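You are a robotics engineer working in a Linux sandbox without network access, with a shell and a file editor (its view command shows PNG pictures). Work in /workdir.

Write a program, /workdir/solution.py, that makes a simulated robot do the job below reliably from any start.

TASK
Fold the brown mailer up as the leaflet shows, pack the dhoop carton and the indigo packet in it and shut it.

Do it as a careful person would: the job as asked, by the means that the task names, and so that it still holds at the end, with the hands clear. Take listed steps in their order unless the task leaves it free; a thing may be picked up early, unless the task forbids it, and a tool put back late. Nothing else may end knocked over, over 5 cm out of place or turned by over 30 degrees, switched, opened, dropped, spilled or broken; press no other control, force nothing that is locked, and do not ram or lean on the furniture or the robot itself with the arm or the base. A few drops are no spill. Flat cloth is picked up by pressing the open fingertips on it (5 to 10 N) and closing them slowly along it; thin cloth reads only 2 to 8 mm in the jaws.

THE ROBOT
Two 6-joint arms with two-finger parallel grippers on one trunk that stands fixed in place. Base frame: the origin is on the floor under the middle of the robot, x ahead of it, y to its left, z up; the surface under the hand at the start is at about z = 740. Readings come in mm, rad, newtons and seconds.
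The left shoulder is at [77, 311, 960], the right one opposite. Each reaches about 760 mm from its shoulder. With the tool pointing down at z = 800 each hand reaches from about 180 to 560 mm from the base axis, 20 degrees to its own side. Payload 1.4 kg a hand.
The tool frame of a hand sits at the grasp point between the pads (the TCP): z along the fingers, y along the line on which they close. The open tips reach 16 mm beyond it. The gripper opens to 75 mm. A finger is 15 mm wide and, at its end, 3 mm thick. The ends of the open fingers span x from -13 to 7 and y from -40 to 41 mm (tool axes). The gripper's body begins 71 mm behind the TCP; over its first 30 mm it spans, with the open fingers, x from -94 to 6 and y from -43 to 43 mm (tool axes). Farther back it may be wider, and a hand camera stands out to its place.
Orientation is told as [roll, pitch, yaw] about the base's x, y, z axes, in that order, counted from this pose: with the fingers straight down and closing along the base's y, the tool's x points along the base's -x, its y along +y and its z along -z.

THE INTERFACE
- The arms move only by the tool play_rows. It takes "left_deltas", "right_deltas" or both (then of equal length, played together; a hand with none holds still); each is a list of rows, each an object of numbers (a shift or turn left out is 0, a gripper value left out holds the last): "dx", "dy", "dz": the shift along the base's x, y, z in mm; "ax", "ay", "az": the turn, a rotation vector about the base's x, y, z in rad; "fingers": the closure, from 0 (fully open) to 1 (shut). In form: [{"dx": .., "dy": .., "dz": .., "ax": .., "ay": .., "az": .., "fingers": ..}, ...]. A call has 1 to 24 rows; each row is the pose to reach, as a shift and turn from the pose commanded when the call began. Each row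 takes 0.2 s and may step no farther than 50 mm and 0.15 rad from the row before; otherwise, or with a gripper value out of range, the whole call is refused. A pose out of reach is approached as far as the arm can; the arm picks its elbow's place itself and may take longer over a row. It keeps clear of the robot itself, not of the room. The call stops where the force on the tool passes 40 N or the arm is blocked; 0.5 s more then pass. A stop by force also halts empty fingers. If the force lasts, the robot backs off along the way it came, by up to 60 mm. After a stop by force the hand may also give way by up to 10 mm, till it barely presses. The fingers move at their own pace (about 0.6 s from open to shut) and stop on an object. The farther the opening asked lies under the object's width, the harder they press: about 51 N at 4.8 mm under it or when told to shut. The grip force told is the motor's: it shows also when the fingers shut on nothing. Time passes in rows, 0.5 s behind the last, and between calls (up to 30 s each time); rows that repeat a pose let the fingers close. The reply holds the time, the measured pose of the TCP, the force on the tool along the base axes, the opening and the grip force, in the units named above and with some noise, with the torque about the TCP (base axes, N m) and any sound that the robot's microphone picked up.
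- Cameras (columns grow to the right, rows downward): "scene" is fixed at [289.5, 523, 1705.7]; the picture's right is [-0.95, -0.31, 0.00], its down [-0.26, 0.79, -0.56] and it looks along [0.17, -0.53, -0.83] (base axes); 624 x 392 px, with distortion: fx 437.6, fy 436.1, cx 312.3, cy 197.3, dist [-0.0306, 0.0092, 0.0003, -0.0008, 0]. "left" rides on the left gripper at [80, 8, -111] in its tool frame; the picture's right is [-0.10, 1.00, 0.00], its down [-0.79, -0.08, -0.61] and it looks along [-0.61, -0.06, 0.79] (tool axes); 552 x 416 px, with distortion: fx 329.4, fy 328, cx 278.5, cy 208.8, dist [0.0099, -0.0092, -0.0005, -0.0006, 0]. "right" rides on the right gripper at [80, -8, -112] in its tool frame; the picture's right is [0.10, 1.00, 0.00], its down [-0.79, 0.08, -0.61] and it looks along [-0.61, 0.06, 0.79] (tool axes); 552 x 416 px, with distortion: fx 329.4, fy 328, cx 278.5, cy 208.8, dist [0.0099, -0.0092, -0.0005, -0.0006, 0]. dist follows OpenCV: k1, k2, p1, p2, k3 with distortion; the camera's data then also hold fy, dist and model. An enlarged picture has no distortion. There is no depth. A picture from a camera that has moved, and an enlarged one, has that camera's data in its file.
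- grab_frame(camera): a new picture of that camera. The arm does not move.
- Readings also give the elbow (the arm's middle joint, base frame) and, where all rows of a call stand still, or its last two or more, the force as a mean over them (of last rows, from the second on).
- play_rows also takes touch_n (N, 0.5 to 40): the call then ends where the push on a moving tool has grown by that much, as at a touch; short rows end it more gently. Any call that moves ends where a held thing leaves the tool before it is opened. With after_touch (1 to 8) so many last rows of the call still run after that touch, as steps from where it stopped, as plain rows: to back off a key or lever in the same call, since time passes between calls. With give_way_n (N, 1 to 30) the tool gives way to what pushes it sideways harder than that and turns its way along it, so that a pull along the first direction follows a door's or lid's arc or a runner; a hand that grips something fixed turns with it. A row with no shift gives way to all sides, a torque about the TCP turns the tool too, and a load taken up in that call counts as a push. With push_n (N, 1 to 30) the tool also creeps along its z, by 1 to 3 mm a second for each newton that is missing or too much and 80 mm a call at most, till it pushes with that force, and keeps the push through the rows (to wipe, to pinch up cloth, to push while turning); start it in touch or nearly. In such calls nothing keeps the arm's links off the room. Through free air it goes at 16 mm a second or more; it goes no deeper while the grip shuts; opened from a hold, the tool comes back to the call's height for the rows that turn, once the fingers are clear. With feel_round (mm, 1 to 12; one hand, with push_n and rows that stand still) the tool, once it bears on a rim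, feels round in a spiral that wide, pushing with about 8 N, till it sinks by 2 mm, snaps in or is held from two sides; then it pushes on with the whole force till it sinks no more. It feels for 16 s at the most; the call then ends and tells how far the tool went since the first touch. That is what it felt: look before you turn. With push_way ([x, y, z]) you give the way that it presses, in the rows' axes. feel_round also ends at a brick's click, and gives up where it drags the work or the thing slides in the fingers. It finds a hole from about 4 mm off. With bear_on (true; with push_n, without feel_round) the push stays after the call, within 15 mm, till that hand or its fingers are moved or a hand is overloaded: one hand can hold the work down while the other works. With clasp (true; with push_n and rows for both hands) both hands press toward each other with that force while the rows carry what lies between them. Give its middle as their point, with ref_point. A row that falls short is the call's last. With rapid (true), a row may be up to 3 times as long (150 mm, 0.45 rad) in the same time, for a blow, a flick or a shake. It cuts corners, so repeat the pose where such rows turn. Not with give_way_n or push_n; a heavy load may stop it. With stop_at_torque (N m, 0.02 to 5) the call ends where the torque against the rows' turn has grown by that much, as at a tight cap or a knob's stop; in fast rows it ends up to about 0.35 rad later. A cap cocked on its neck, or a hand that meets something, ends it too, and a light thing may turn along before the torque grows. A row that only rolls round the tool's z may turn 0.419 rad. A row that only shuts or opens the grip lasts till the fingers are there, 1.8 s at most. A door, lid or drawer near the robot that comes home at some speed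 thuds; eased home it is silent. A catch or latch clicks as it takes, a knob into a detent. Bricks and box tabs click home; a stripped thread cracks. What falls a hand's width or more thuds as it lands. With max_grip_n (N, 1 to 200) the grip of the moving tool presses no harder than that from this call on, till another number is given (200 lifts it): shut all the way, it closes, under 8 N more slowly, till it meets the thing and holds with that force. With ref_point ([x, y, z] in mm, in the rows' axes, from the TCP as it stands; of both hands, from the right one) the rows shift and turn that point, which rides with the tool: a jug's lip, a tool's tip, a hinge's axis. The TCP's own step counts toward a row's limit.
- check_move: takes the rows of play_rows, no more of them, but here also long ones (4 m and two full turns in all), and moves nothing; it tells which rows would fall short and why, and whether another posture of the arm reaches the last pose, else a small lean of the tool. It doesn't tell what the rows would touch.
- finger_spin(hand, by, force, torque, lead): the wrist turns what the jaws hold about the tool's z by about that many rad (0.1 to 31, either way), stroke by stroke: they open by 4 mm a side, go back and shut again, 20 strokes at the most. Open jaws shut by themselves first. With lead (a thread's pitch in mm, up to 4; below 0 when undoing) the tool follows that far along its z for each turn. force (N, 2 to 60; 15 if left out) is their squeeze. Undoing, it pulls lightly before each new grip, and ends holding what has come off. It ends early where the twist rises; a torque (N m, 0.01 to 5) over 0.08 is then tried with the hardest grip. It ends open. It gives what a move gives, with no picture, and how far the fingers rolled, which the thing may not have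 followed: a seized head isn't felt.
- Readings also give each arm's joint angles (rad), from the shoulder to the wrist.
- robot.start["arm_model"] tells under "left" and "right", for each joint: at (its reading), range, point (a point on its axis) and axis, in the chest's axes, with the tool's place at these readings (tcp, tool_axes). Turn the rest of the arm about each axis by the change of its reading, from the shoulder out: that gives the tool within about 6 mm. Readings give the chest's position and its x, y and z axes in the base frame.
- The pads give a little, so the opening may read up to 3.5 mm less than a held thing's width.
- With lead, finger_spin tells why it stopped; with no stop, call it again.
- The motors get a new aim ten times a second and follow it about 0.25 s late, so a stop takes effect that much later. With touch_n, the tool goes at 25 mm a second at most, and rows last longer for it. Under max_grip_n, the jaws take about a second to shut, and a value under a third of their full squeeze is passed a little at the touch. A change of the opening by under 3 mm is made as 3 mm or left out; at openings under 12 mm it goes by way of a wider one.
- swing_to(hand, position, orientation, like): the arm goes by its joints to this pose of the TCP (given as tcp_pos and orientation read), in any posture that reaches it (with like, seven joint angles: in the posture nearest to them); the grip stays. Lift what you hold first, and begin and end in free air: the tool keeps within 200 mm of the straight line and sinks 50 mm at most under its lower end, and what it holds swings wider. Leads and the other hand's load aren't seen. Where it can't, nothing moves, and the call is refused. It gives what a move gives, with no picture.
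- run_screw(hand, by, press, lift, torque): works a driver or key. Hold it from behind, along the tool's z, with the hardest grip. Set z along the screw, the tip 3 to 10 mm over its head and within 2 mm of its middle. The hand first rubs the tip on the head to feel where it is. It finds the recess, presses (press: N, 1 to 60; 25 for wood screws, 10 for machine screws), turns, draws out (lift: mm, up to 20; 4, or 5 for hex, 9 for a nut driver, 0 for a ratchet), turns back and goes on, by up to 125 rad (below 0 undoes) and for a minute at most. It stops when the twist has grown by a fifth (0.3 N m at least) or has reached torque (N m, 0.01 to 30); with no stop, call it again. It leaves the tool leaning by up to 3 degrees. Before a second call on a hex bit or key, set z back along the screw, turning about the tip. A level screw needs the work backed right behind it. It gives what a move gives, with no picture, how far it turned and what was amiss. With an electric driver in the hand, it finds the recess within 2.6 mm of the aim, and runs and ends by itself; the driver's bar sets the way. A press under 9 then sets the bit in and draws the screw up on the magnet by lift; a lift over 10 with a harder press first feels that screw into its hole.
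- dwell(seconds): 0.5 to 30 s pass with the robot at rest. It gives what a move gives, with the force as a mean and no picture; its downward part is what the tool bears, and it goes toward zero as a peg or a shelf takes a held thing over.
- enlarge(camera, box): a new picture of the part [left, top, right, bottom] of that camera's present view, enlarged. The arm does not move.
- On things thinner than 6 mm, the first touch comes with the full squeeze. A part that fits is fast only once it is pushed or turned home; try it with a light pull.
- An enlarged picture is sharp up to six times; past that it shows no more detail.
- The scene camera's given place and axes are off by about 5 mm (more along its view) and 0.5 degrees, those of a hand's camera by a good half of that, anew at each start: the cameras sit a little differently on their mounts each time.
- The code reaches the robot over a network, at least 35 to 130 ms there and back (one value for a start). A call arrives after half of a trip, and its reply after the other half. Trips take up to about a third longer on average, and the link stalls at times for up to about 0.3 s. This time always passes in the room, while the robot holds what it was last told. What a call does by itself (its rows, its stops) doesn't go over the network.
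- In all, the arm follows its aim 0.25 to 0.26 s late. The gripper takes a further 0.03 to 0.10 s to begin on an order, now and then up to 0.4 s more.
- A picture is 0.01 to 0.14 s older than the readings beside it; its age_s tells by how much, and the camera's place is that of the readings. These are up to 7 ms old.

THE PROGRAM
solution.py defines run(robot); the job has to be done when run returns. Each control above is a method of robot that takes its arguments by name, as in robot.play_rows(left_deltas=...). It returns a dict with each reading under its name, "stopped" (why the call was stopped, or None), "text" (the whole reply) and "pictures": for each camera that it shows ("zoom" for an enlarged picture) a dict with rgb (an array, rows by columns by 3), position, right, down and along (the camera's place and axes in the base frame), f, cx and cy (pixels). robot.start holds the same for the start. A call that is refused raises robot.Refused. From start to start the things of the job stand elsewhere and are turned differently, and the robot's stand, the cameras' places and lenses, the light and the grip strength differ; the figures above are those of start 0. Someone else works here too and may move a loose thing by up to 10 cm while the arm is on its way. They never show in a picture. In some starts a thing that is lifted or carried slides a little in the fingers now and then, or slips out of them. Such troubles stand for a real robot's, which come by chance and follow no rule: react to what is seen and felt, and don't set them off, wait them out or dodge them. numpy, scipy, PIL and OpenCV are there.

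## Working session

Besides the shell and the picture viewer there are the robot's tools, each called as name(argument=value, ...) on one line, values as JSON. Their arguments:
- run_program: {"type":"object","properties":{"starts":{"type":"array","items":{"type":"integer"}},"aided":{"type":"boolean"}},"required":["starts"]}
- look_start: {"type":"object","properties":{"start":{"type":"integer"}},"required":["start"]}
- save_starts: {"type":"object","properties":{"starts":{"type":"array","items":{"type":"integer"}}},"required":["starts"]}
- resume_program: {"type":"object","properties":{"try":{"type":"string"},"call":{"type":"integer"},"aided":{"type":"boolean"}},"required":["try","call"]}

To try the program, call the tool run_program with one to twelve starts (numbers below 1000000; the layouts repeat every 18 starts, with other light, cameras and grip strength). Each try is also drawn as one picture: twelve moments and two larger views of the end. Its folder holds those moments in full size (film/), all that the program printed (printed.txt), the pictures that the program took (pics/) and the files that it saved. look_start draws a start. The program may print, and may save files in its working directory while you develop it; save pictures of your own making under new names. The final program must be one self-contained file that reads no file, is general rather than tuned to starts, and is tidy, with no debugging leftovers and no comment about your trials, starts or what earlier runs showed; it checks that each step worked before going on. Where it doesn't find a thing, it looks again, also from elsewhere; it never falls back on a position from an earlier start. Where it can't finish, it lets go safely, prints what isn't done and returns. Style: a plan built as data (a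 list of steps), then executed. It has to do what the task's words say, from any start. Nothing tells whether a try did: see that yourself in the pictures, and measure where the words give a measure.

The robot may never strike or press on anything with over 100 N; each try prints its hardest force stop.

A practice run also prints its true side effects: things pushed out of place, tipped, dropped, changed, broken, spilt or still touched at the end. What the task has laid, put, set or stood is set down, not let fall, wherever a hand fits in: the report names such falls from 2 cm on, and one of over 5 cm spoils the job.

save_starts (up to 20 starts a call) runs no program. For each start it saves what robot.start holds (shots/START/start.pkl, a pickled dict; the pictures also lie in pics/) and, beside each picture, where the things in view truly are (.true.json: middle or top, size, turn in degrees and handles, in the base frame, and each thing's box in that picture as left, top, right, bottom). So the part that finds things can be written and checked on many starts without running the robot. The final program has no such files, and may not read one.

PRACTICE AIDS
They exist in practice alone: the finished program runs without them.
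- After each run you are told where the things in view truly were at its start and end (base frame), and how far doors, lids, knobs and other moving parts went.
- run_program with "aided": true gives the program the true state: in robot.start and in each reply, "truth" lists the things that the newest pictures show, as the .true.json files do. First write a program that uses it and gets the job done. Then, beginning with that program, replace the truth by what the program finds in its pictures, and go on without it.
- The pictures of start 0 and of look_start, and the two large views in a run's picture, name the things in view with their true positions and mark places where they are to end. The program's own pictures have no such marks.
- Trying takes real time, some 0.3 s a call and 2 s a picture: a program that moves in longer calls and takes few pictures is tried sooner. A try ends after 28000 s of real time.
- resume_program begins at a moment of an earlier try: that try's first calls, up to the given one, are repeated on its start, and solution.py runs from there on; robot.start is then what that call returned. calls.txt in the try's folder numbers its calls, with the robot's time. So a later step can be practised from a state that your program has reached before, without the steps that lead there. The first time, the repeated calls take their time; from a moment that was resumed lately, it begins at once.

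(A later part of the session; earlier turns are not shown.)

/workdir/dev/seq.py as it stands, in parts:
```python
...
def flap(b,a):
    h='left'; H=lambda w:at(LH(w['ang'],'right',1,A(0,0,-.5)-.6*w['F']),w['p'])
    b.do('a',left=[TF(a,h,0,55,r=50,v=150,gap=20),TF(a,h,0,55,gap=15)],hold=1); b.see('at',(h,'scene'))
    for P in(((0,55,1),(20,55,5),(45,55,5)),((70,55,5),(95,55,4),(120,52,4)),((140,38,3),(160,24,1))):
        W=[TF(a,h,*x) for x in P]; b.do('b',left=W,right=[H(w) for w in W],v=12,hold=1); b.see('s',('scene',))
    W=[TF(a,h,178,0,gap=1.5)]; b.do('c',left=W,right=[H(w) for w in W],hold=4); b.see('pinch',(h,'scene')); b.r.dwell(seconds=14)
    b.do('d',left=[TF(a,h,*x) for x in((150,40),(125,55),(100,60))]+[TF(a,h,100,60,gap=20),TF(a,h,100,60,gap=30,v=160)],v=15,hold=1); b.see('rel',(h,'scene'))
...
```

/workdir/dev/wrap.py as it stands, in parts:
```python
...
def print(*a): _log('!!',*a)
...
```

View /tmp/a.png

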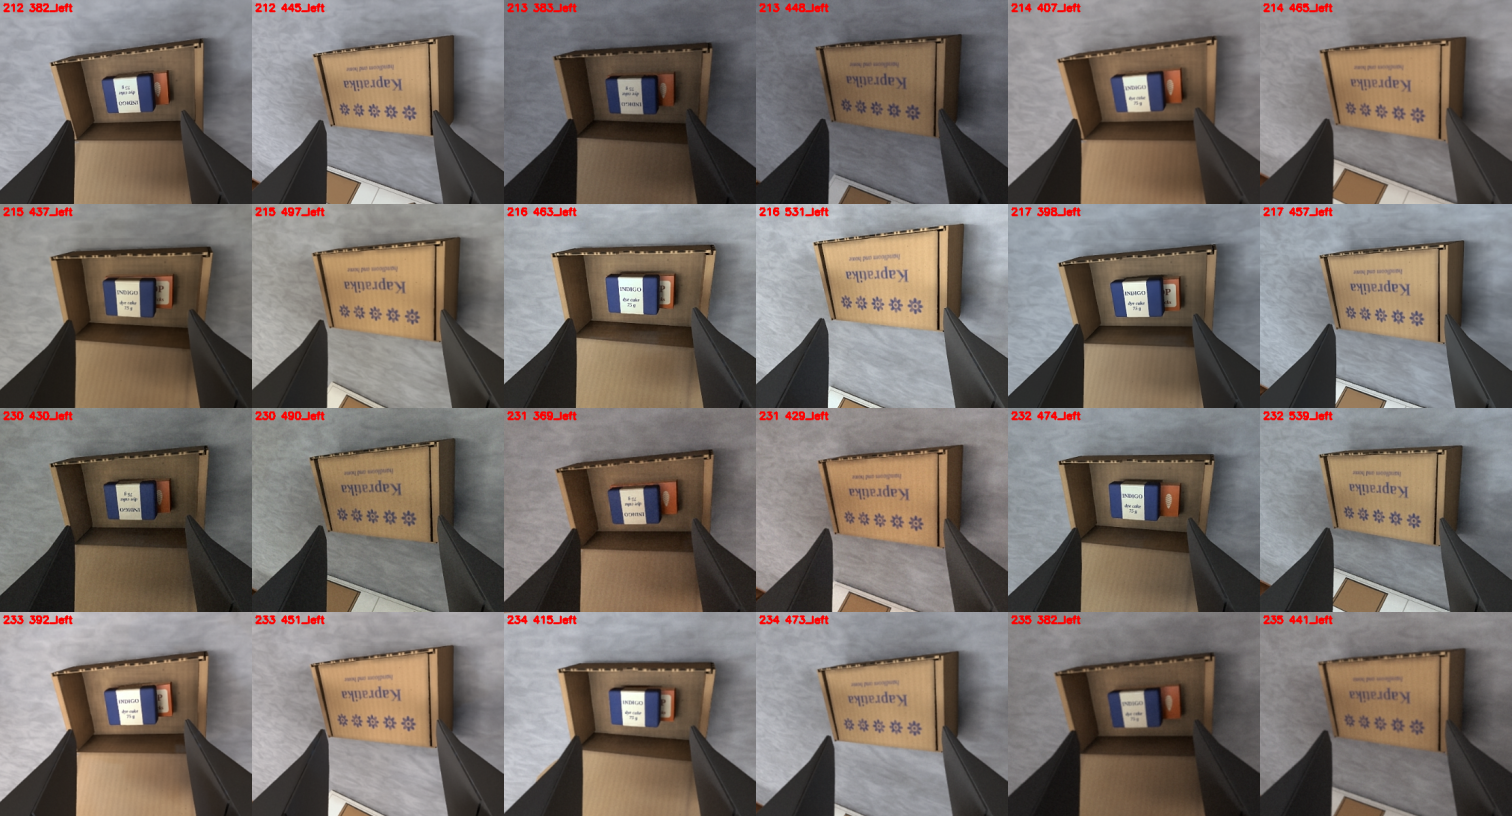

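```bash
cd /workdir && python3 - <<'E'
import re,glob,os
for d,a,b in (('133_start206',560,680),('133_start207',60,150),('134_start230',560,690),('134_start233',55,130),('134_start232',590,650)):
    L=[l.split() for l in open(f'runs/{d}/calls.txt') if l[0].isdigit()]
    print(d,' '.join(f"{l[0]}{l[3][0].upper() if l[3]!='play_rows' else ':'}{float(l[1]):.0f}" for l in L if a<float(l[1])<b))
    print('  pics',[os.path.basename(f)[:-4] for f in sorted(glob.glob(f'runs/{d}/pics/*.png'))][-45:] if a>500 else [os.path.basename(f)[:-4] for f in sorted(glob.glob(f'runs/{d}/pics/*.png'))][18:42])
E
head -c 600 runs/133_start206/pics/$(ls runs/133_start206/pics | grep json | tail -1)
```

```text
133_start206 271:560 272:562 273:564 274:566 275:567 276:569 277:571 278:573 279:574 280:576 281:577 282:579 283:582 284:583 285:585 286:586 287:588 288:589 289:591 290:594 291G594 292G594 293:598 294G598 295:601 296G601 297:602 298:604 299:611 300:612 301:614 302:616 303:617 304:618 305:622 306G622 307G622 308:625 309G625 310G625 311:628 312G628 313:632 314G632 315:635 316G635 317:639 318G639 319:642 320G642 321:644 322G644 323:646 324G646 325:648 326G648 327:651 328G651 329:652 330:654 331:658 332:659 333:664 334G664 335:670 336:671 337:672 338:674 339:675 340:677 341:678 342:679
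  pics ['197_left', '198_right', '214_left', '219_left', '220_right', '230_left', '242_left', '243_right', '280_left', '281_right', '295_left', '296_right', '334_left', '335_right', '337_left', '339_left', '350_left', '351_right', '353_left', '354_right', '356_left', '358_right', '360_left', '362_right', '364_left', '366_left', '369_left', '371_left', '373_left', '379_right', '392_left', '393_right', '395_left', '397_right', '399_right', '406_left', '415_left', '416_right', '418_left', '420_left', '421_right', '440_right', '465_right', '481_left', '482_right']
133_start207 36:62 37G62 38:66 39:69 40G69 41:71 42G71 43:73 44G73 45:76 46G76 47:78 48G78 49:81 50G81 51:83 52G83 53:85 54G85 55:87 56G87 57:90 58G90 59:91 60:93 61:94 62:101 63:102 64:104 65:106 66:107 67:108 68:111 69G111 70G111 71:115 72G115 73:118 74G118 75:120 76G120 77:121 78G122 79:124 80G124 81:125 82:127 83:131 84:133 85:134 86:136 87:137 88:138 89:140 90:143 91G143 92:145 93G145 94:147 95G147 96:149 97G149
  pics ['041_right', '044_right', '046_right', '050_left', '053_left', '055_left', '057_left', '060_left', '062_left', '064_left', '067_left', '069_left', '072_left', '085_left', '086_right', '089_left', '091_left', '093_left', '096_left', '098_left', '111_left', '113_right', '116_right', '118_right']
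134_start230 277:561 278:563 279:565 280:566 281:568 282:569 283:570 284:572 285:573 286:575 287:576 288:578 289:580 290:582 291:584 292:585 293:586 294:588 295:591 296:592 297:594 298:595 299:596 300:598 301:600 302:603 303G603 304G603 305:606 306G606 307:608 308G609 309:610 310:612 311:613 312:620 313:621 314:622 315:625 316:626 317:627 318:630 319G630 320G630 321:632 322G632 323G632 324:636 325G636 326:640 327G640 328:643 329G643 330:647 331G647 332:650 333G650 334:652 335G652 336:653 337:655 338:660 339:661 340:664 341G664 342:669 343:671 344:673 345:674 346:675 347:676 348:677 349:679 350:681 351:685 352G685 353G685 354:689 355G689
  pics ['201_right', '212_left', '213_right', '217_left', '218_right', '228_left', '233_left', '234_right', '244_left', '256_left', '257_right', '294_left', '295_right', '309_left', '310_right', '347_left', '348_right', '350_left', '352_left', '364_left', '365_right', '367_left', '368_right', '370_left', '372_right', '375_left', '377_right', '379_left', '381_left', '387_right', '399_left', '400_right', '402_left', '404_right', '406_right', '414_left', '427_left', '428_right', '430_left', '432_left', '433_right', '452_right', '474_right', '490_left', '491_right']
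134_start233 30:57 31G58 32:60 33G60 34:64 35G64 36:67 37G68 38:72 39:75 40G75 41:77 42G77 43:79 44G79 45:81 46G81 47:83 48G83 49:86 50G86 51:88 52:89 53:96 54:97 55:98 56:100 57:101 58:104 59:107 60G107 61G107 62:110 63G110 64:113 65G113 66G113 67:117 68G117 69G117 70:119 71:122 72:126 73:129
  pics ['041_right', '044_right', '046_right', '050_left', '053_right', '055_right', '057_right', '060_right', '062_right', '075_left', '076_right', '079_right', '081_left', '082_right', '085_left', '086_right', '093_left', '094_right', '104_left', '105_right', '129_left', '130_right', '147_left', '148_right']
134_start232 291:590 292:592 293:593 294:594 295:595 296:598 297:599 298:601 299:602 300:603 301:604 302:605 303:607 304:608 305:609 306:612 307:614 308:616 309:618 310:620 311:621 312:623 313:625 314:626 315:628 316:631 317:632 318:634 319:636 320:636 321:638 322:640 323:643 324S644 325S645 326G645 327G645 328:648 329:650
  pics ['214_left', '215_right', '227_left', '228_right', '235_left', '236_right', '248_left', '249_right', '260_left', '261_right', '265_left', '266_right', '279_left', '284_left', '285_right', '296_left', '301_left', '302_right', '317_left', '329_left', '330_right', '372_left', '373_right', '387_left', '388_right', '425_left', '426_right', '428_left', '430_left', '437_right', '447_left', '448_right', '450_left', '452_right', '454_right', '462_left', '471_left', '472_right', '474_left', '476_left', '477_right', '496_right', '523_right', '539_left', '540_right']
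{"position": [356.1, -161.0, 1057.3], "right": [0.0158, 0.8577, 0.5138], "down": [0.87, -0.2652, 0.4158], "along": [0.4929, 0.4405, -0.7504], "f": 329.4, "cx": 278.5, "cy": 208.8, "fy": 328.0, "dist": [0.0099, -0.0092, -0.0005, -0.0006, 0], "model": "radial", "age_s": 0.042}
```

```bash
cd /workdir && python3 - <<'E'
import cv2,numpy as np
rows=[]
for d,fs in (('133_start206',['337_left','339_left','356_left','371_left']),('134_start230',['350_left','352_left','370_left','379_left']),('133_start207',['060_left','072_left','089_left','098_left']),('134_start233',['053_right','062_right','079_right','082_right'])):
    r=[]
    for f in fs:
        im=cv2.imread(f'runs/{d}/pics/{f}.png'); cv2.putText(im,d[-3:]+' '+f,(4,24),0,0.8,(0,0,255),2); r.append(cv2.resize(im,None,fx=.55,fy=.55,interpolation=cv2.INTER_AREA))
    rows.append(np.hstack(r))
cv2.imwrite('/tmp/a.png',np.vstack(rows))
E
```

```text
(no output)
```

View /tmp/a.png

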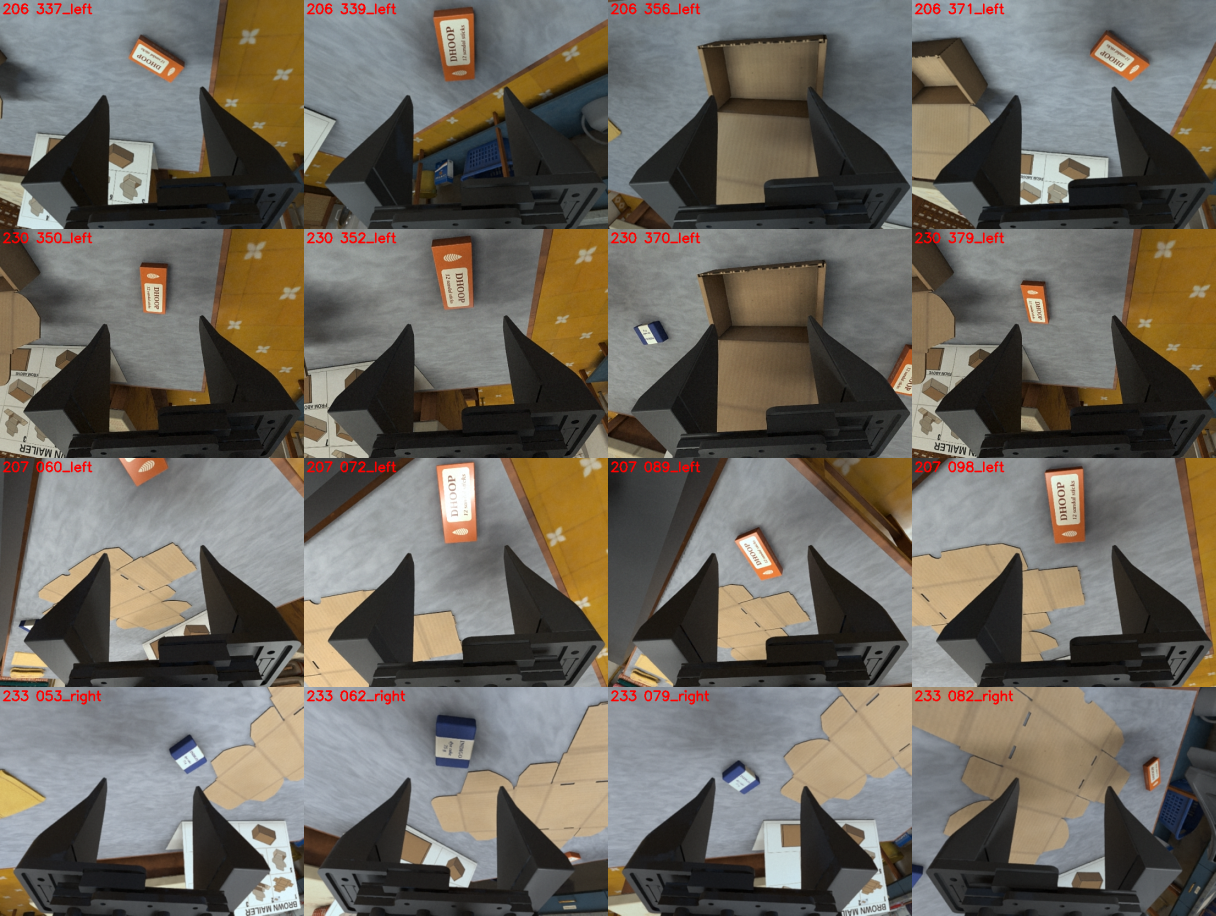

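```bash
cd /workdir && mkdir -p keep && cp /tmp/final_133.py keep/final_133.py && cp -r src keep/src_133
cat dev/wrap.py; cat rl rl2; cat dev/split2.py
```

```text
# ======================= development wrapper =======================
import sys as _sys, types as _types, pickle as _pickle, io as _io, os as _os, time as _time, traceback as _tb, base64 as _b64, zlib as _zlib
_m=_types.ModuleType('sol'); _m.__dict__.update(globals()); _sys.modules['sol']=_m
for _c in list(globals().values()):
    if isinstance(_c,type) and _c.__module__==Trouble.__module__ and _c is not Trouble: _c.__module__='sol'
_NAME={'front':'front wall','back':'back wall','lid':'lid','flap':'tuck flap'}; _SH={'front':'F','back':'B','lid':'L','flap':'T'}
for _s in SIDES:
    for _k,_n,_h in(('front_ear','front ear','fe'),('back_ear','back ear','be'),('wing','lid wing','w'),('outer','outer wall','o'),('top','wall top','t'),('inner','inner wall','i')):
        _NAME[f'{_s}_{_k}']=f'{_s} {_n}'; _SH[f'{_s}_{_k}']=_s[0]+_h
def _log(*a):
    open('log.txt','a').write(' '.join(str(np.round(x,1).tolist()) if isinstance(x,(np.ndarray,float,np.floating)) else str(x) for x in a)+'\n')
def _where():
    f=[x for x in _tb.extract_stack() if x.filename==_tb.extract_stack()[-1].filename and not x.name.startswith(('_','<')) and x.name not in('g','play','move','travel','run','carry_out','look','look_over','set_jaws')]
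    return '/'.join(x.name for x in f[-2:])
def print(*a): _log('!!',*a)
_REPLAY=_pickle.loads(_zlib.decompress(_b64.b64decode(REPLAY))) if REPLAY else []
def _record(r,kind,value):
    if not r.dry: _pickle.dump((r.calls,kind,value),open('events.pkl','ab'))
def _replayed(r,kind):
    r.calls,k,value=_REPLAY.pop(0); assert k==kind,(r.calls,k,kind); _record(r,k,value)
    if not _REPLAY: _log('-- live after call',r.calls)
    return value
class _Proxy:
    def __init__(s,r): s.r=r; s.start=r.start; s.Refused=r.Refused; s.calls=0; s.fresh={}; s.shape=None; s.dry=type(r).__name__=='Fake'
    def __getattr__(s,k):
        f=getattr(s.r,k)
        def g(**kw):
            if _REPLAY: return _replayed(s,k)
            s.calls+=1; r=f(**kw)
            if k!='grab_frame': _record(s,k,{a:b for a,b in r.items() if a not in('pictures','truth','arm_model')})
            if k=='grab_frame':
                for t in r.get('truth',[]): s.fresh[t['name'].replace('brown mailer ','').strip('{}')]=t
            else:
                s.fresh={}
                extra=[l for l in r['text'].split('\n') if not l.startswith(('clock','left_','right_','chest','left joints','right joints','stops so far'))]
                if extra and k!='dwell': _log('  >>',s.calls,_where(),' | '.join(extra)[:260])
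            return r
        return g
def _true_shape(T,guess):
    H={n:T[k] for n,k in _NAME.items() if k in T}
    if not H: return None
    g=Shape(guess,**{n:t['now'] for n,t in H.items()}); free=PLACE+[n for n in CREASES if n not in H]; free.remove('pitch')
    def make(x): return g.but(pitch=x[0],**dict(zip(free,x[1:])))
    def err(x):
        s=make(x); e=[(x[1:][5:]-[g[n] for n in free[5:]])*.02,[x[3]*.1]]
        for n,t in H.items():
            p=PANELS[n]; ax=s.axes(n)@(p.outward[1],-p.outward[0],0); o=np.array(p.outline); u=(o[0,0]+o[-1,0])/2 if p.crease[0]==0 else p.crease[0]
            d=s.point(n,u,p.crease[1])-t['pivot']; a=np.array(t['axis']); a=a*np.sign(a@ax)
            if 'ear' in n or 'wing' in n: d=d-ax*(d@ax)
            e+=[d,(ax-a)*100]
        return np.concatenate(e)
    return make(least_squares(err,[g['pitch']+.01]+[g[n] for n in free]).x),set(H)
def _text(s,seen=None,ref=None):
    t='%.0f,%.0f,%.0f y%.1f p%.0f r%.0f '%tuple(s[n] for n in PLACE)
    return t+' '.join('%s=%.0f'%(_SH[n],s[n])+('(%+.0f)'%(ref[n]-s[n]) if ref and abs(ref[n]-s[n])>2.5 else '') for n in CREASES if (abs(s[n])>1.5 or ref and abs(ref[n])>2.5) and (seen is None or n in seen))
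def _truth(job,guess):
    r=job.hands.robot; t=_true_shape(r.fresh,Shape(r.shape or guess,**{n:guess[n] for n in PLACE}))
    if t: r.shape=t[0]
    return t
def _spy(job,tag=''):
    r=job.hands.robot
    if r.dry or _REPLAY or not OPT.get('spy'): return
    r.grab_frame(camera='scene'); t=_truth(job,job.box)
    if t:
        s=t[0]; tabs=[f'{h[0]}tab v%.1f z%.1f o%.1f t%.1f'%(*np.abs(apply(np.linalg.inv(s.frame('floor'))@s.frame(h+'_inner'),(0,SIDES[h]*(INNER_V+65.8),1.5))[1:]),s[h+'_outer'],s[h+'_top']) for h in SIDES if s[h+'_inner']+s[h+'_top']>140 and h not in job.latched]
        _log('   spy',tag,*(['F%.1f B%.1f z%.0f r%.0f'%(s['front'],s['back'],s['z'],s['roll'])]+tabs if tabs and OPT.get('tabs') else [_text(*t)]))
_views=[]; _view0=Eyes.view
def _view(s,side):
    if _REPLAY: return None
    v=_view0(s,side); _views.append((s.robot.calls,side,v.camera.copy(),[p.astype('f4') for p in s.hands.parts(side)[:-3]+s.hands.parts(OTHER[side])])); return v
_look0=Job.look
def _look(job,*a,**k):
    r=job.hands.robot
    if _REPLAY:
        box,fit=_replayed(r,'look'); job.box=Shape(box)
        if isinstance(fit,str): raise Trouble(fit)
        return fit
    try: fit=_look1(job,*a,**k)
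    except Trouble as e: _record(r,'look',(dict(job.box),str(e))); raise
    _record(r,'look',(dict(job.box),fit and _types.SimpleNamespace(quality=fit.quality,seen=fit.seen))); return fit
def _look1(job,expected=None,*a,**k):
    r=job.hands.robot; expected=expected or job.box; _views.clear(); t0=_time.time(); fit=bad=None
    try: fit=_look0(job,expected,*a,**k)
    except Trouble as e: bad=e
    t=_truth(job,job.box); q='q%.2f n%d'%(fit.quality,fit.seen.sum()) if fit else 'FAILED'
    if t: d=np.linalg.inv(t[0].ground)@job.box.ground; _log(' look',r.calls,_where(),q,'err[%.1f %.1f %.1f]'%(d[0,3],d[1,3],job.box['yaw']-t[0]['yaw']),_text(*t,job.box))
    else: _log(' look',r.calls,_where(),q,'est',_text(job.box))
    _pickle.dump(dict(views=list(_views),expected=dict(expected),doubts={a:b for a,b in k.items() if a!='others'},where=_where(),got=dict(job.box),truth=t and dict(t[0]),seen=t and t[1],things=r.fresh,holds=list(job.holds)),open('look%04d.pkl'%r.calls,'wb'))
    if t and OPT.get('truth') and (bad or OPT['truth']>1 or np.hypot(*d[:2,3])>12): _log('  (truth used)'); job.box=Shape(job.box,**{n:t[0][n] for n in['x','y','yaw',*t[1]]}); return fit
    if bad: raise bad
    return fit
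_find0=find_in_view
def find_in_view(view,item,near):
    if _REPLAY: return _replayed(_RB[0],'item')
    P=_find0(view,item,near); r=_RB[0]; _record(r,'item',P); t=r.fresh.get(item.name); s='none'
    if P is not None: s='%.0f,%.0f y%.0f'%(*P[:2,3],np.degrees(np.arctan2(P[1,0],P[0,0])))
    if t: s+=' true %s y%s t%s'%(t['centre'],t.get('yaw'),t.get('tilt'))
    _log(' item',r.calls,_where(),item.name[:5],s); _pickle.dump(dict(view=_views[-1],item=item.name,got=P,truth=t),open('item%04d.pkl'%r.calls,'wb')); return P
_RB=[]; _share0=share_inside
def share_inside(view,item,box):
    r=_RB[0]
    if _REPLAY: return _replayed(r,'share')
    x=1 if r.dry else _share0(view,item,box); _record(r,'share',x); t=r.fresh.get(item.name); _log(' inside',r.calls,item.name[:5],'%.2f'%x,t and 'true %s y%s t%s'%(apply(np.linalg.inv(box.ground),t['centre']).round(),t.get('yaw'),t.get('tilt'))); return x
_play0=Hands.play
def _play(s,stations,*a,**k):
    _play0(s,stations,*a,**k)
    if OPT.get('spy',0)>1 and OPT.get('in','') in _where(): _spy(s.robot.job)
    if OPT.get('moves') and not s.robot.dry and not _REPLAY and OPT.get('in','') in _where(): _log('    mv',s.robot.calls,_where(),*[x for h in stations for x in(h[0],apply(np.linalg.inv(s.robot.job.box.ground)@s.tool(h),(0,0,TIP)).round().astype(int),'e',(s.read_pose(h)-s.commanded[h])[:3,3].round().astype(int),'F',np.round(s.readings[h+'_ft_force']).astype(int),'w%.1f g%.0f'%(s.opening(h),s.readings[h+'_grip_force']))])
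_wait0=Hands.wait
def _wait(s,sec): _wait0(s,sec); _spy(s.robot.job,'wait')
Eyes.view,Job.look,Hands.play,Hands.wait=_view,_look,_play,_wait
_solve0=solve_calibration; Arm.base=np.eye(4)
def solve_calibration(*a):
    r=_solve0(*a); _log(' cal',len(r[3]),r[3],{h:np.degrees(o.offsets).round(1).tolist() for h,o in r[0].items()},_text(r[2])); return r
Item.__hash__=lambda s:hash(s.name); Item.__eq__=lambda a,b:a.name==b.name
class _Pk(_pickle.Pickler):
    def persistent_id(s,o): return 'robot' if isinstance(o,_Proxy) else None
_marks={}; _carry0=carry_out; _Job0=Job; _run0=run
class _Stop(BaseException): pass
def carry_out(job,step):
    r=job.hands.robot; r.job=job
    if STATE and not _marks and (OPT.get('at') or STATE['name']) not in step.name: return True
    f=_io.BytesIO(); job.hands.readings={k:v for k,v in job.hands.readings.items() if k not in('pictures','truth','arm_model')}; mh=job.__dict__.pop('mishaps'); _Pk(f).dump((job,r.shape)); job.mishaps=mh
    _marks[step.name]=dict(name=step.name,calls=r.calls,job=f.getvalue()); _pickle.dump(_marks,open('state.pkl','wb'))
    if OPT.get('stop') and OPT['stop'] in step.name: raise _Stop
    _log('==',step.name,'call',r.calls,'t=%.0f'%job.hands.readings['clock'],'real %.0f'%(_time.time()-_T0))
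    if r.dry: r.r.step=step.name; r.r.job=job
    return _carry0(job,step)
def Job(robot):
    if not STATE: return _Job0(robot)
    u=_pickle.Unpickler(_io.BytesIO(STATE['job'])); u.persistent_load=lambda p:robot; job,robot.shape=u.load(); robot.calls=STATE['calls']
    job.__dict__={'cleared':set(),'items':{},'packed':[],'load':None,**job.__dict__,'mishaps':(Trouble,robot.Refused)}
    _it={i.name:i for i in(DHOOP,INDIGO)}; job.items={_it[k.name]:v for k,v in job.items.items()}; job.packed=[_it[k.name] for k in job.packed]
    if robot.dry: robot.r.place(job)
    return job
def run(robot):
    global _T0; _T0=_time.time()
    _RB[:]=[_Proxy(robot)]
    try: _run0(_RB[0])
    except _Stop: _log('stopped')
    except Exception as e: _log('CRASH',repr(e),' < '.join('%s:%d'%(x.name,x.lineno) for x in _tb.extract_tb(e.__traceback__)[::-1][:5])); _sys.stdout.write('CRASH')
    _log('end real %.0f'%(_time.time()-_T0))
#!/bin/bash
d=$(ls -d /workdir/runs/*|tail -1); sed -n '/live after/,$p' $d/log.txt | sed -E 's/^ *mv ([0-9]+) [a-z_\/]* /\nmv \1 /; s/ r?l?[fb]e=[^ ]*//g; s/ L=[^ ]*//; s/ e \[[^]]*\]//; s/spy [-0-9,]* y[-0-9.]* p-?0 r-?0//' | tr -d '\n' | sed 's/mv /\n/g; s/  */ /g' | cut -c1-${1:-150}; echo
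#!/bin/bash
d=$(ls -d /workdir/runs/*|tail -1); { grep -q "live after" $d/log.txt && sed -n '/live after/,$p' $d/log.txt || cat $d/log.txt; } | sed -E 's/ (l|r)(t|i|o|fe|be)=[^ ]*//g; s/ F=[^ ]*//; s/ mv ([0-9]+) [a-z_\/]* / mv \1 /; s/ r \[.*//' | awk '/^ *spy/{if(p)print p; p=$0; next} /^ *mv/{print p, $0; p=""; next} {if(p)print p; p=""; print}' | sed 's/  */ /g' | cut -c1-${1:-170}

_play1=Hands.play
def _split(s,stations,step,rest,**k):
    if _REPLAY or OPT.get('in','') not in _where() or len(stations.get('left',()))!=13: return _play1(s,stations,step,rest,**k)
    cuts=[0]+[int(x) for x in str(OPT.get('cuts','6')).split(',')]+[13]
    for i,j in zip(cuts,cuts[1:]):
        _play1(s,{h:p[i:j] for h,p in stations.items()},step,rest if j==13 else 0,**k)
Hands.play=_split
```

```bash
cd /workdir && cmp solution.py keep/final_133.py && echo same && diff -r src keep/src_133 && echo srcsame; wc -l src/*.py
```

```text
same
srcsame
   185 src/a_geometry.py
   353 src/b_arms.py
   269 src/c_vision.py
    69 src/d_calibration.py
    88 src/e_items.py
   145 src/f_job.py
    62 src/g_survey.py
   215 src/h_walls.py
   193 src/i_sides.py
   210 src/j_pack.py
   217 src/k_lid.py
   113 src/z_plan.py
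  2119 total
```

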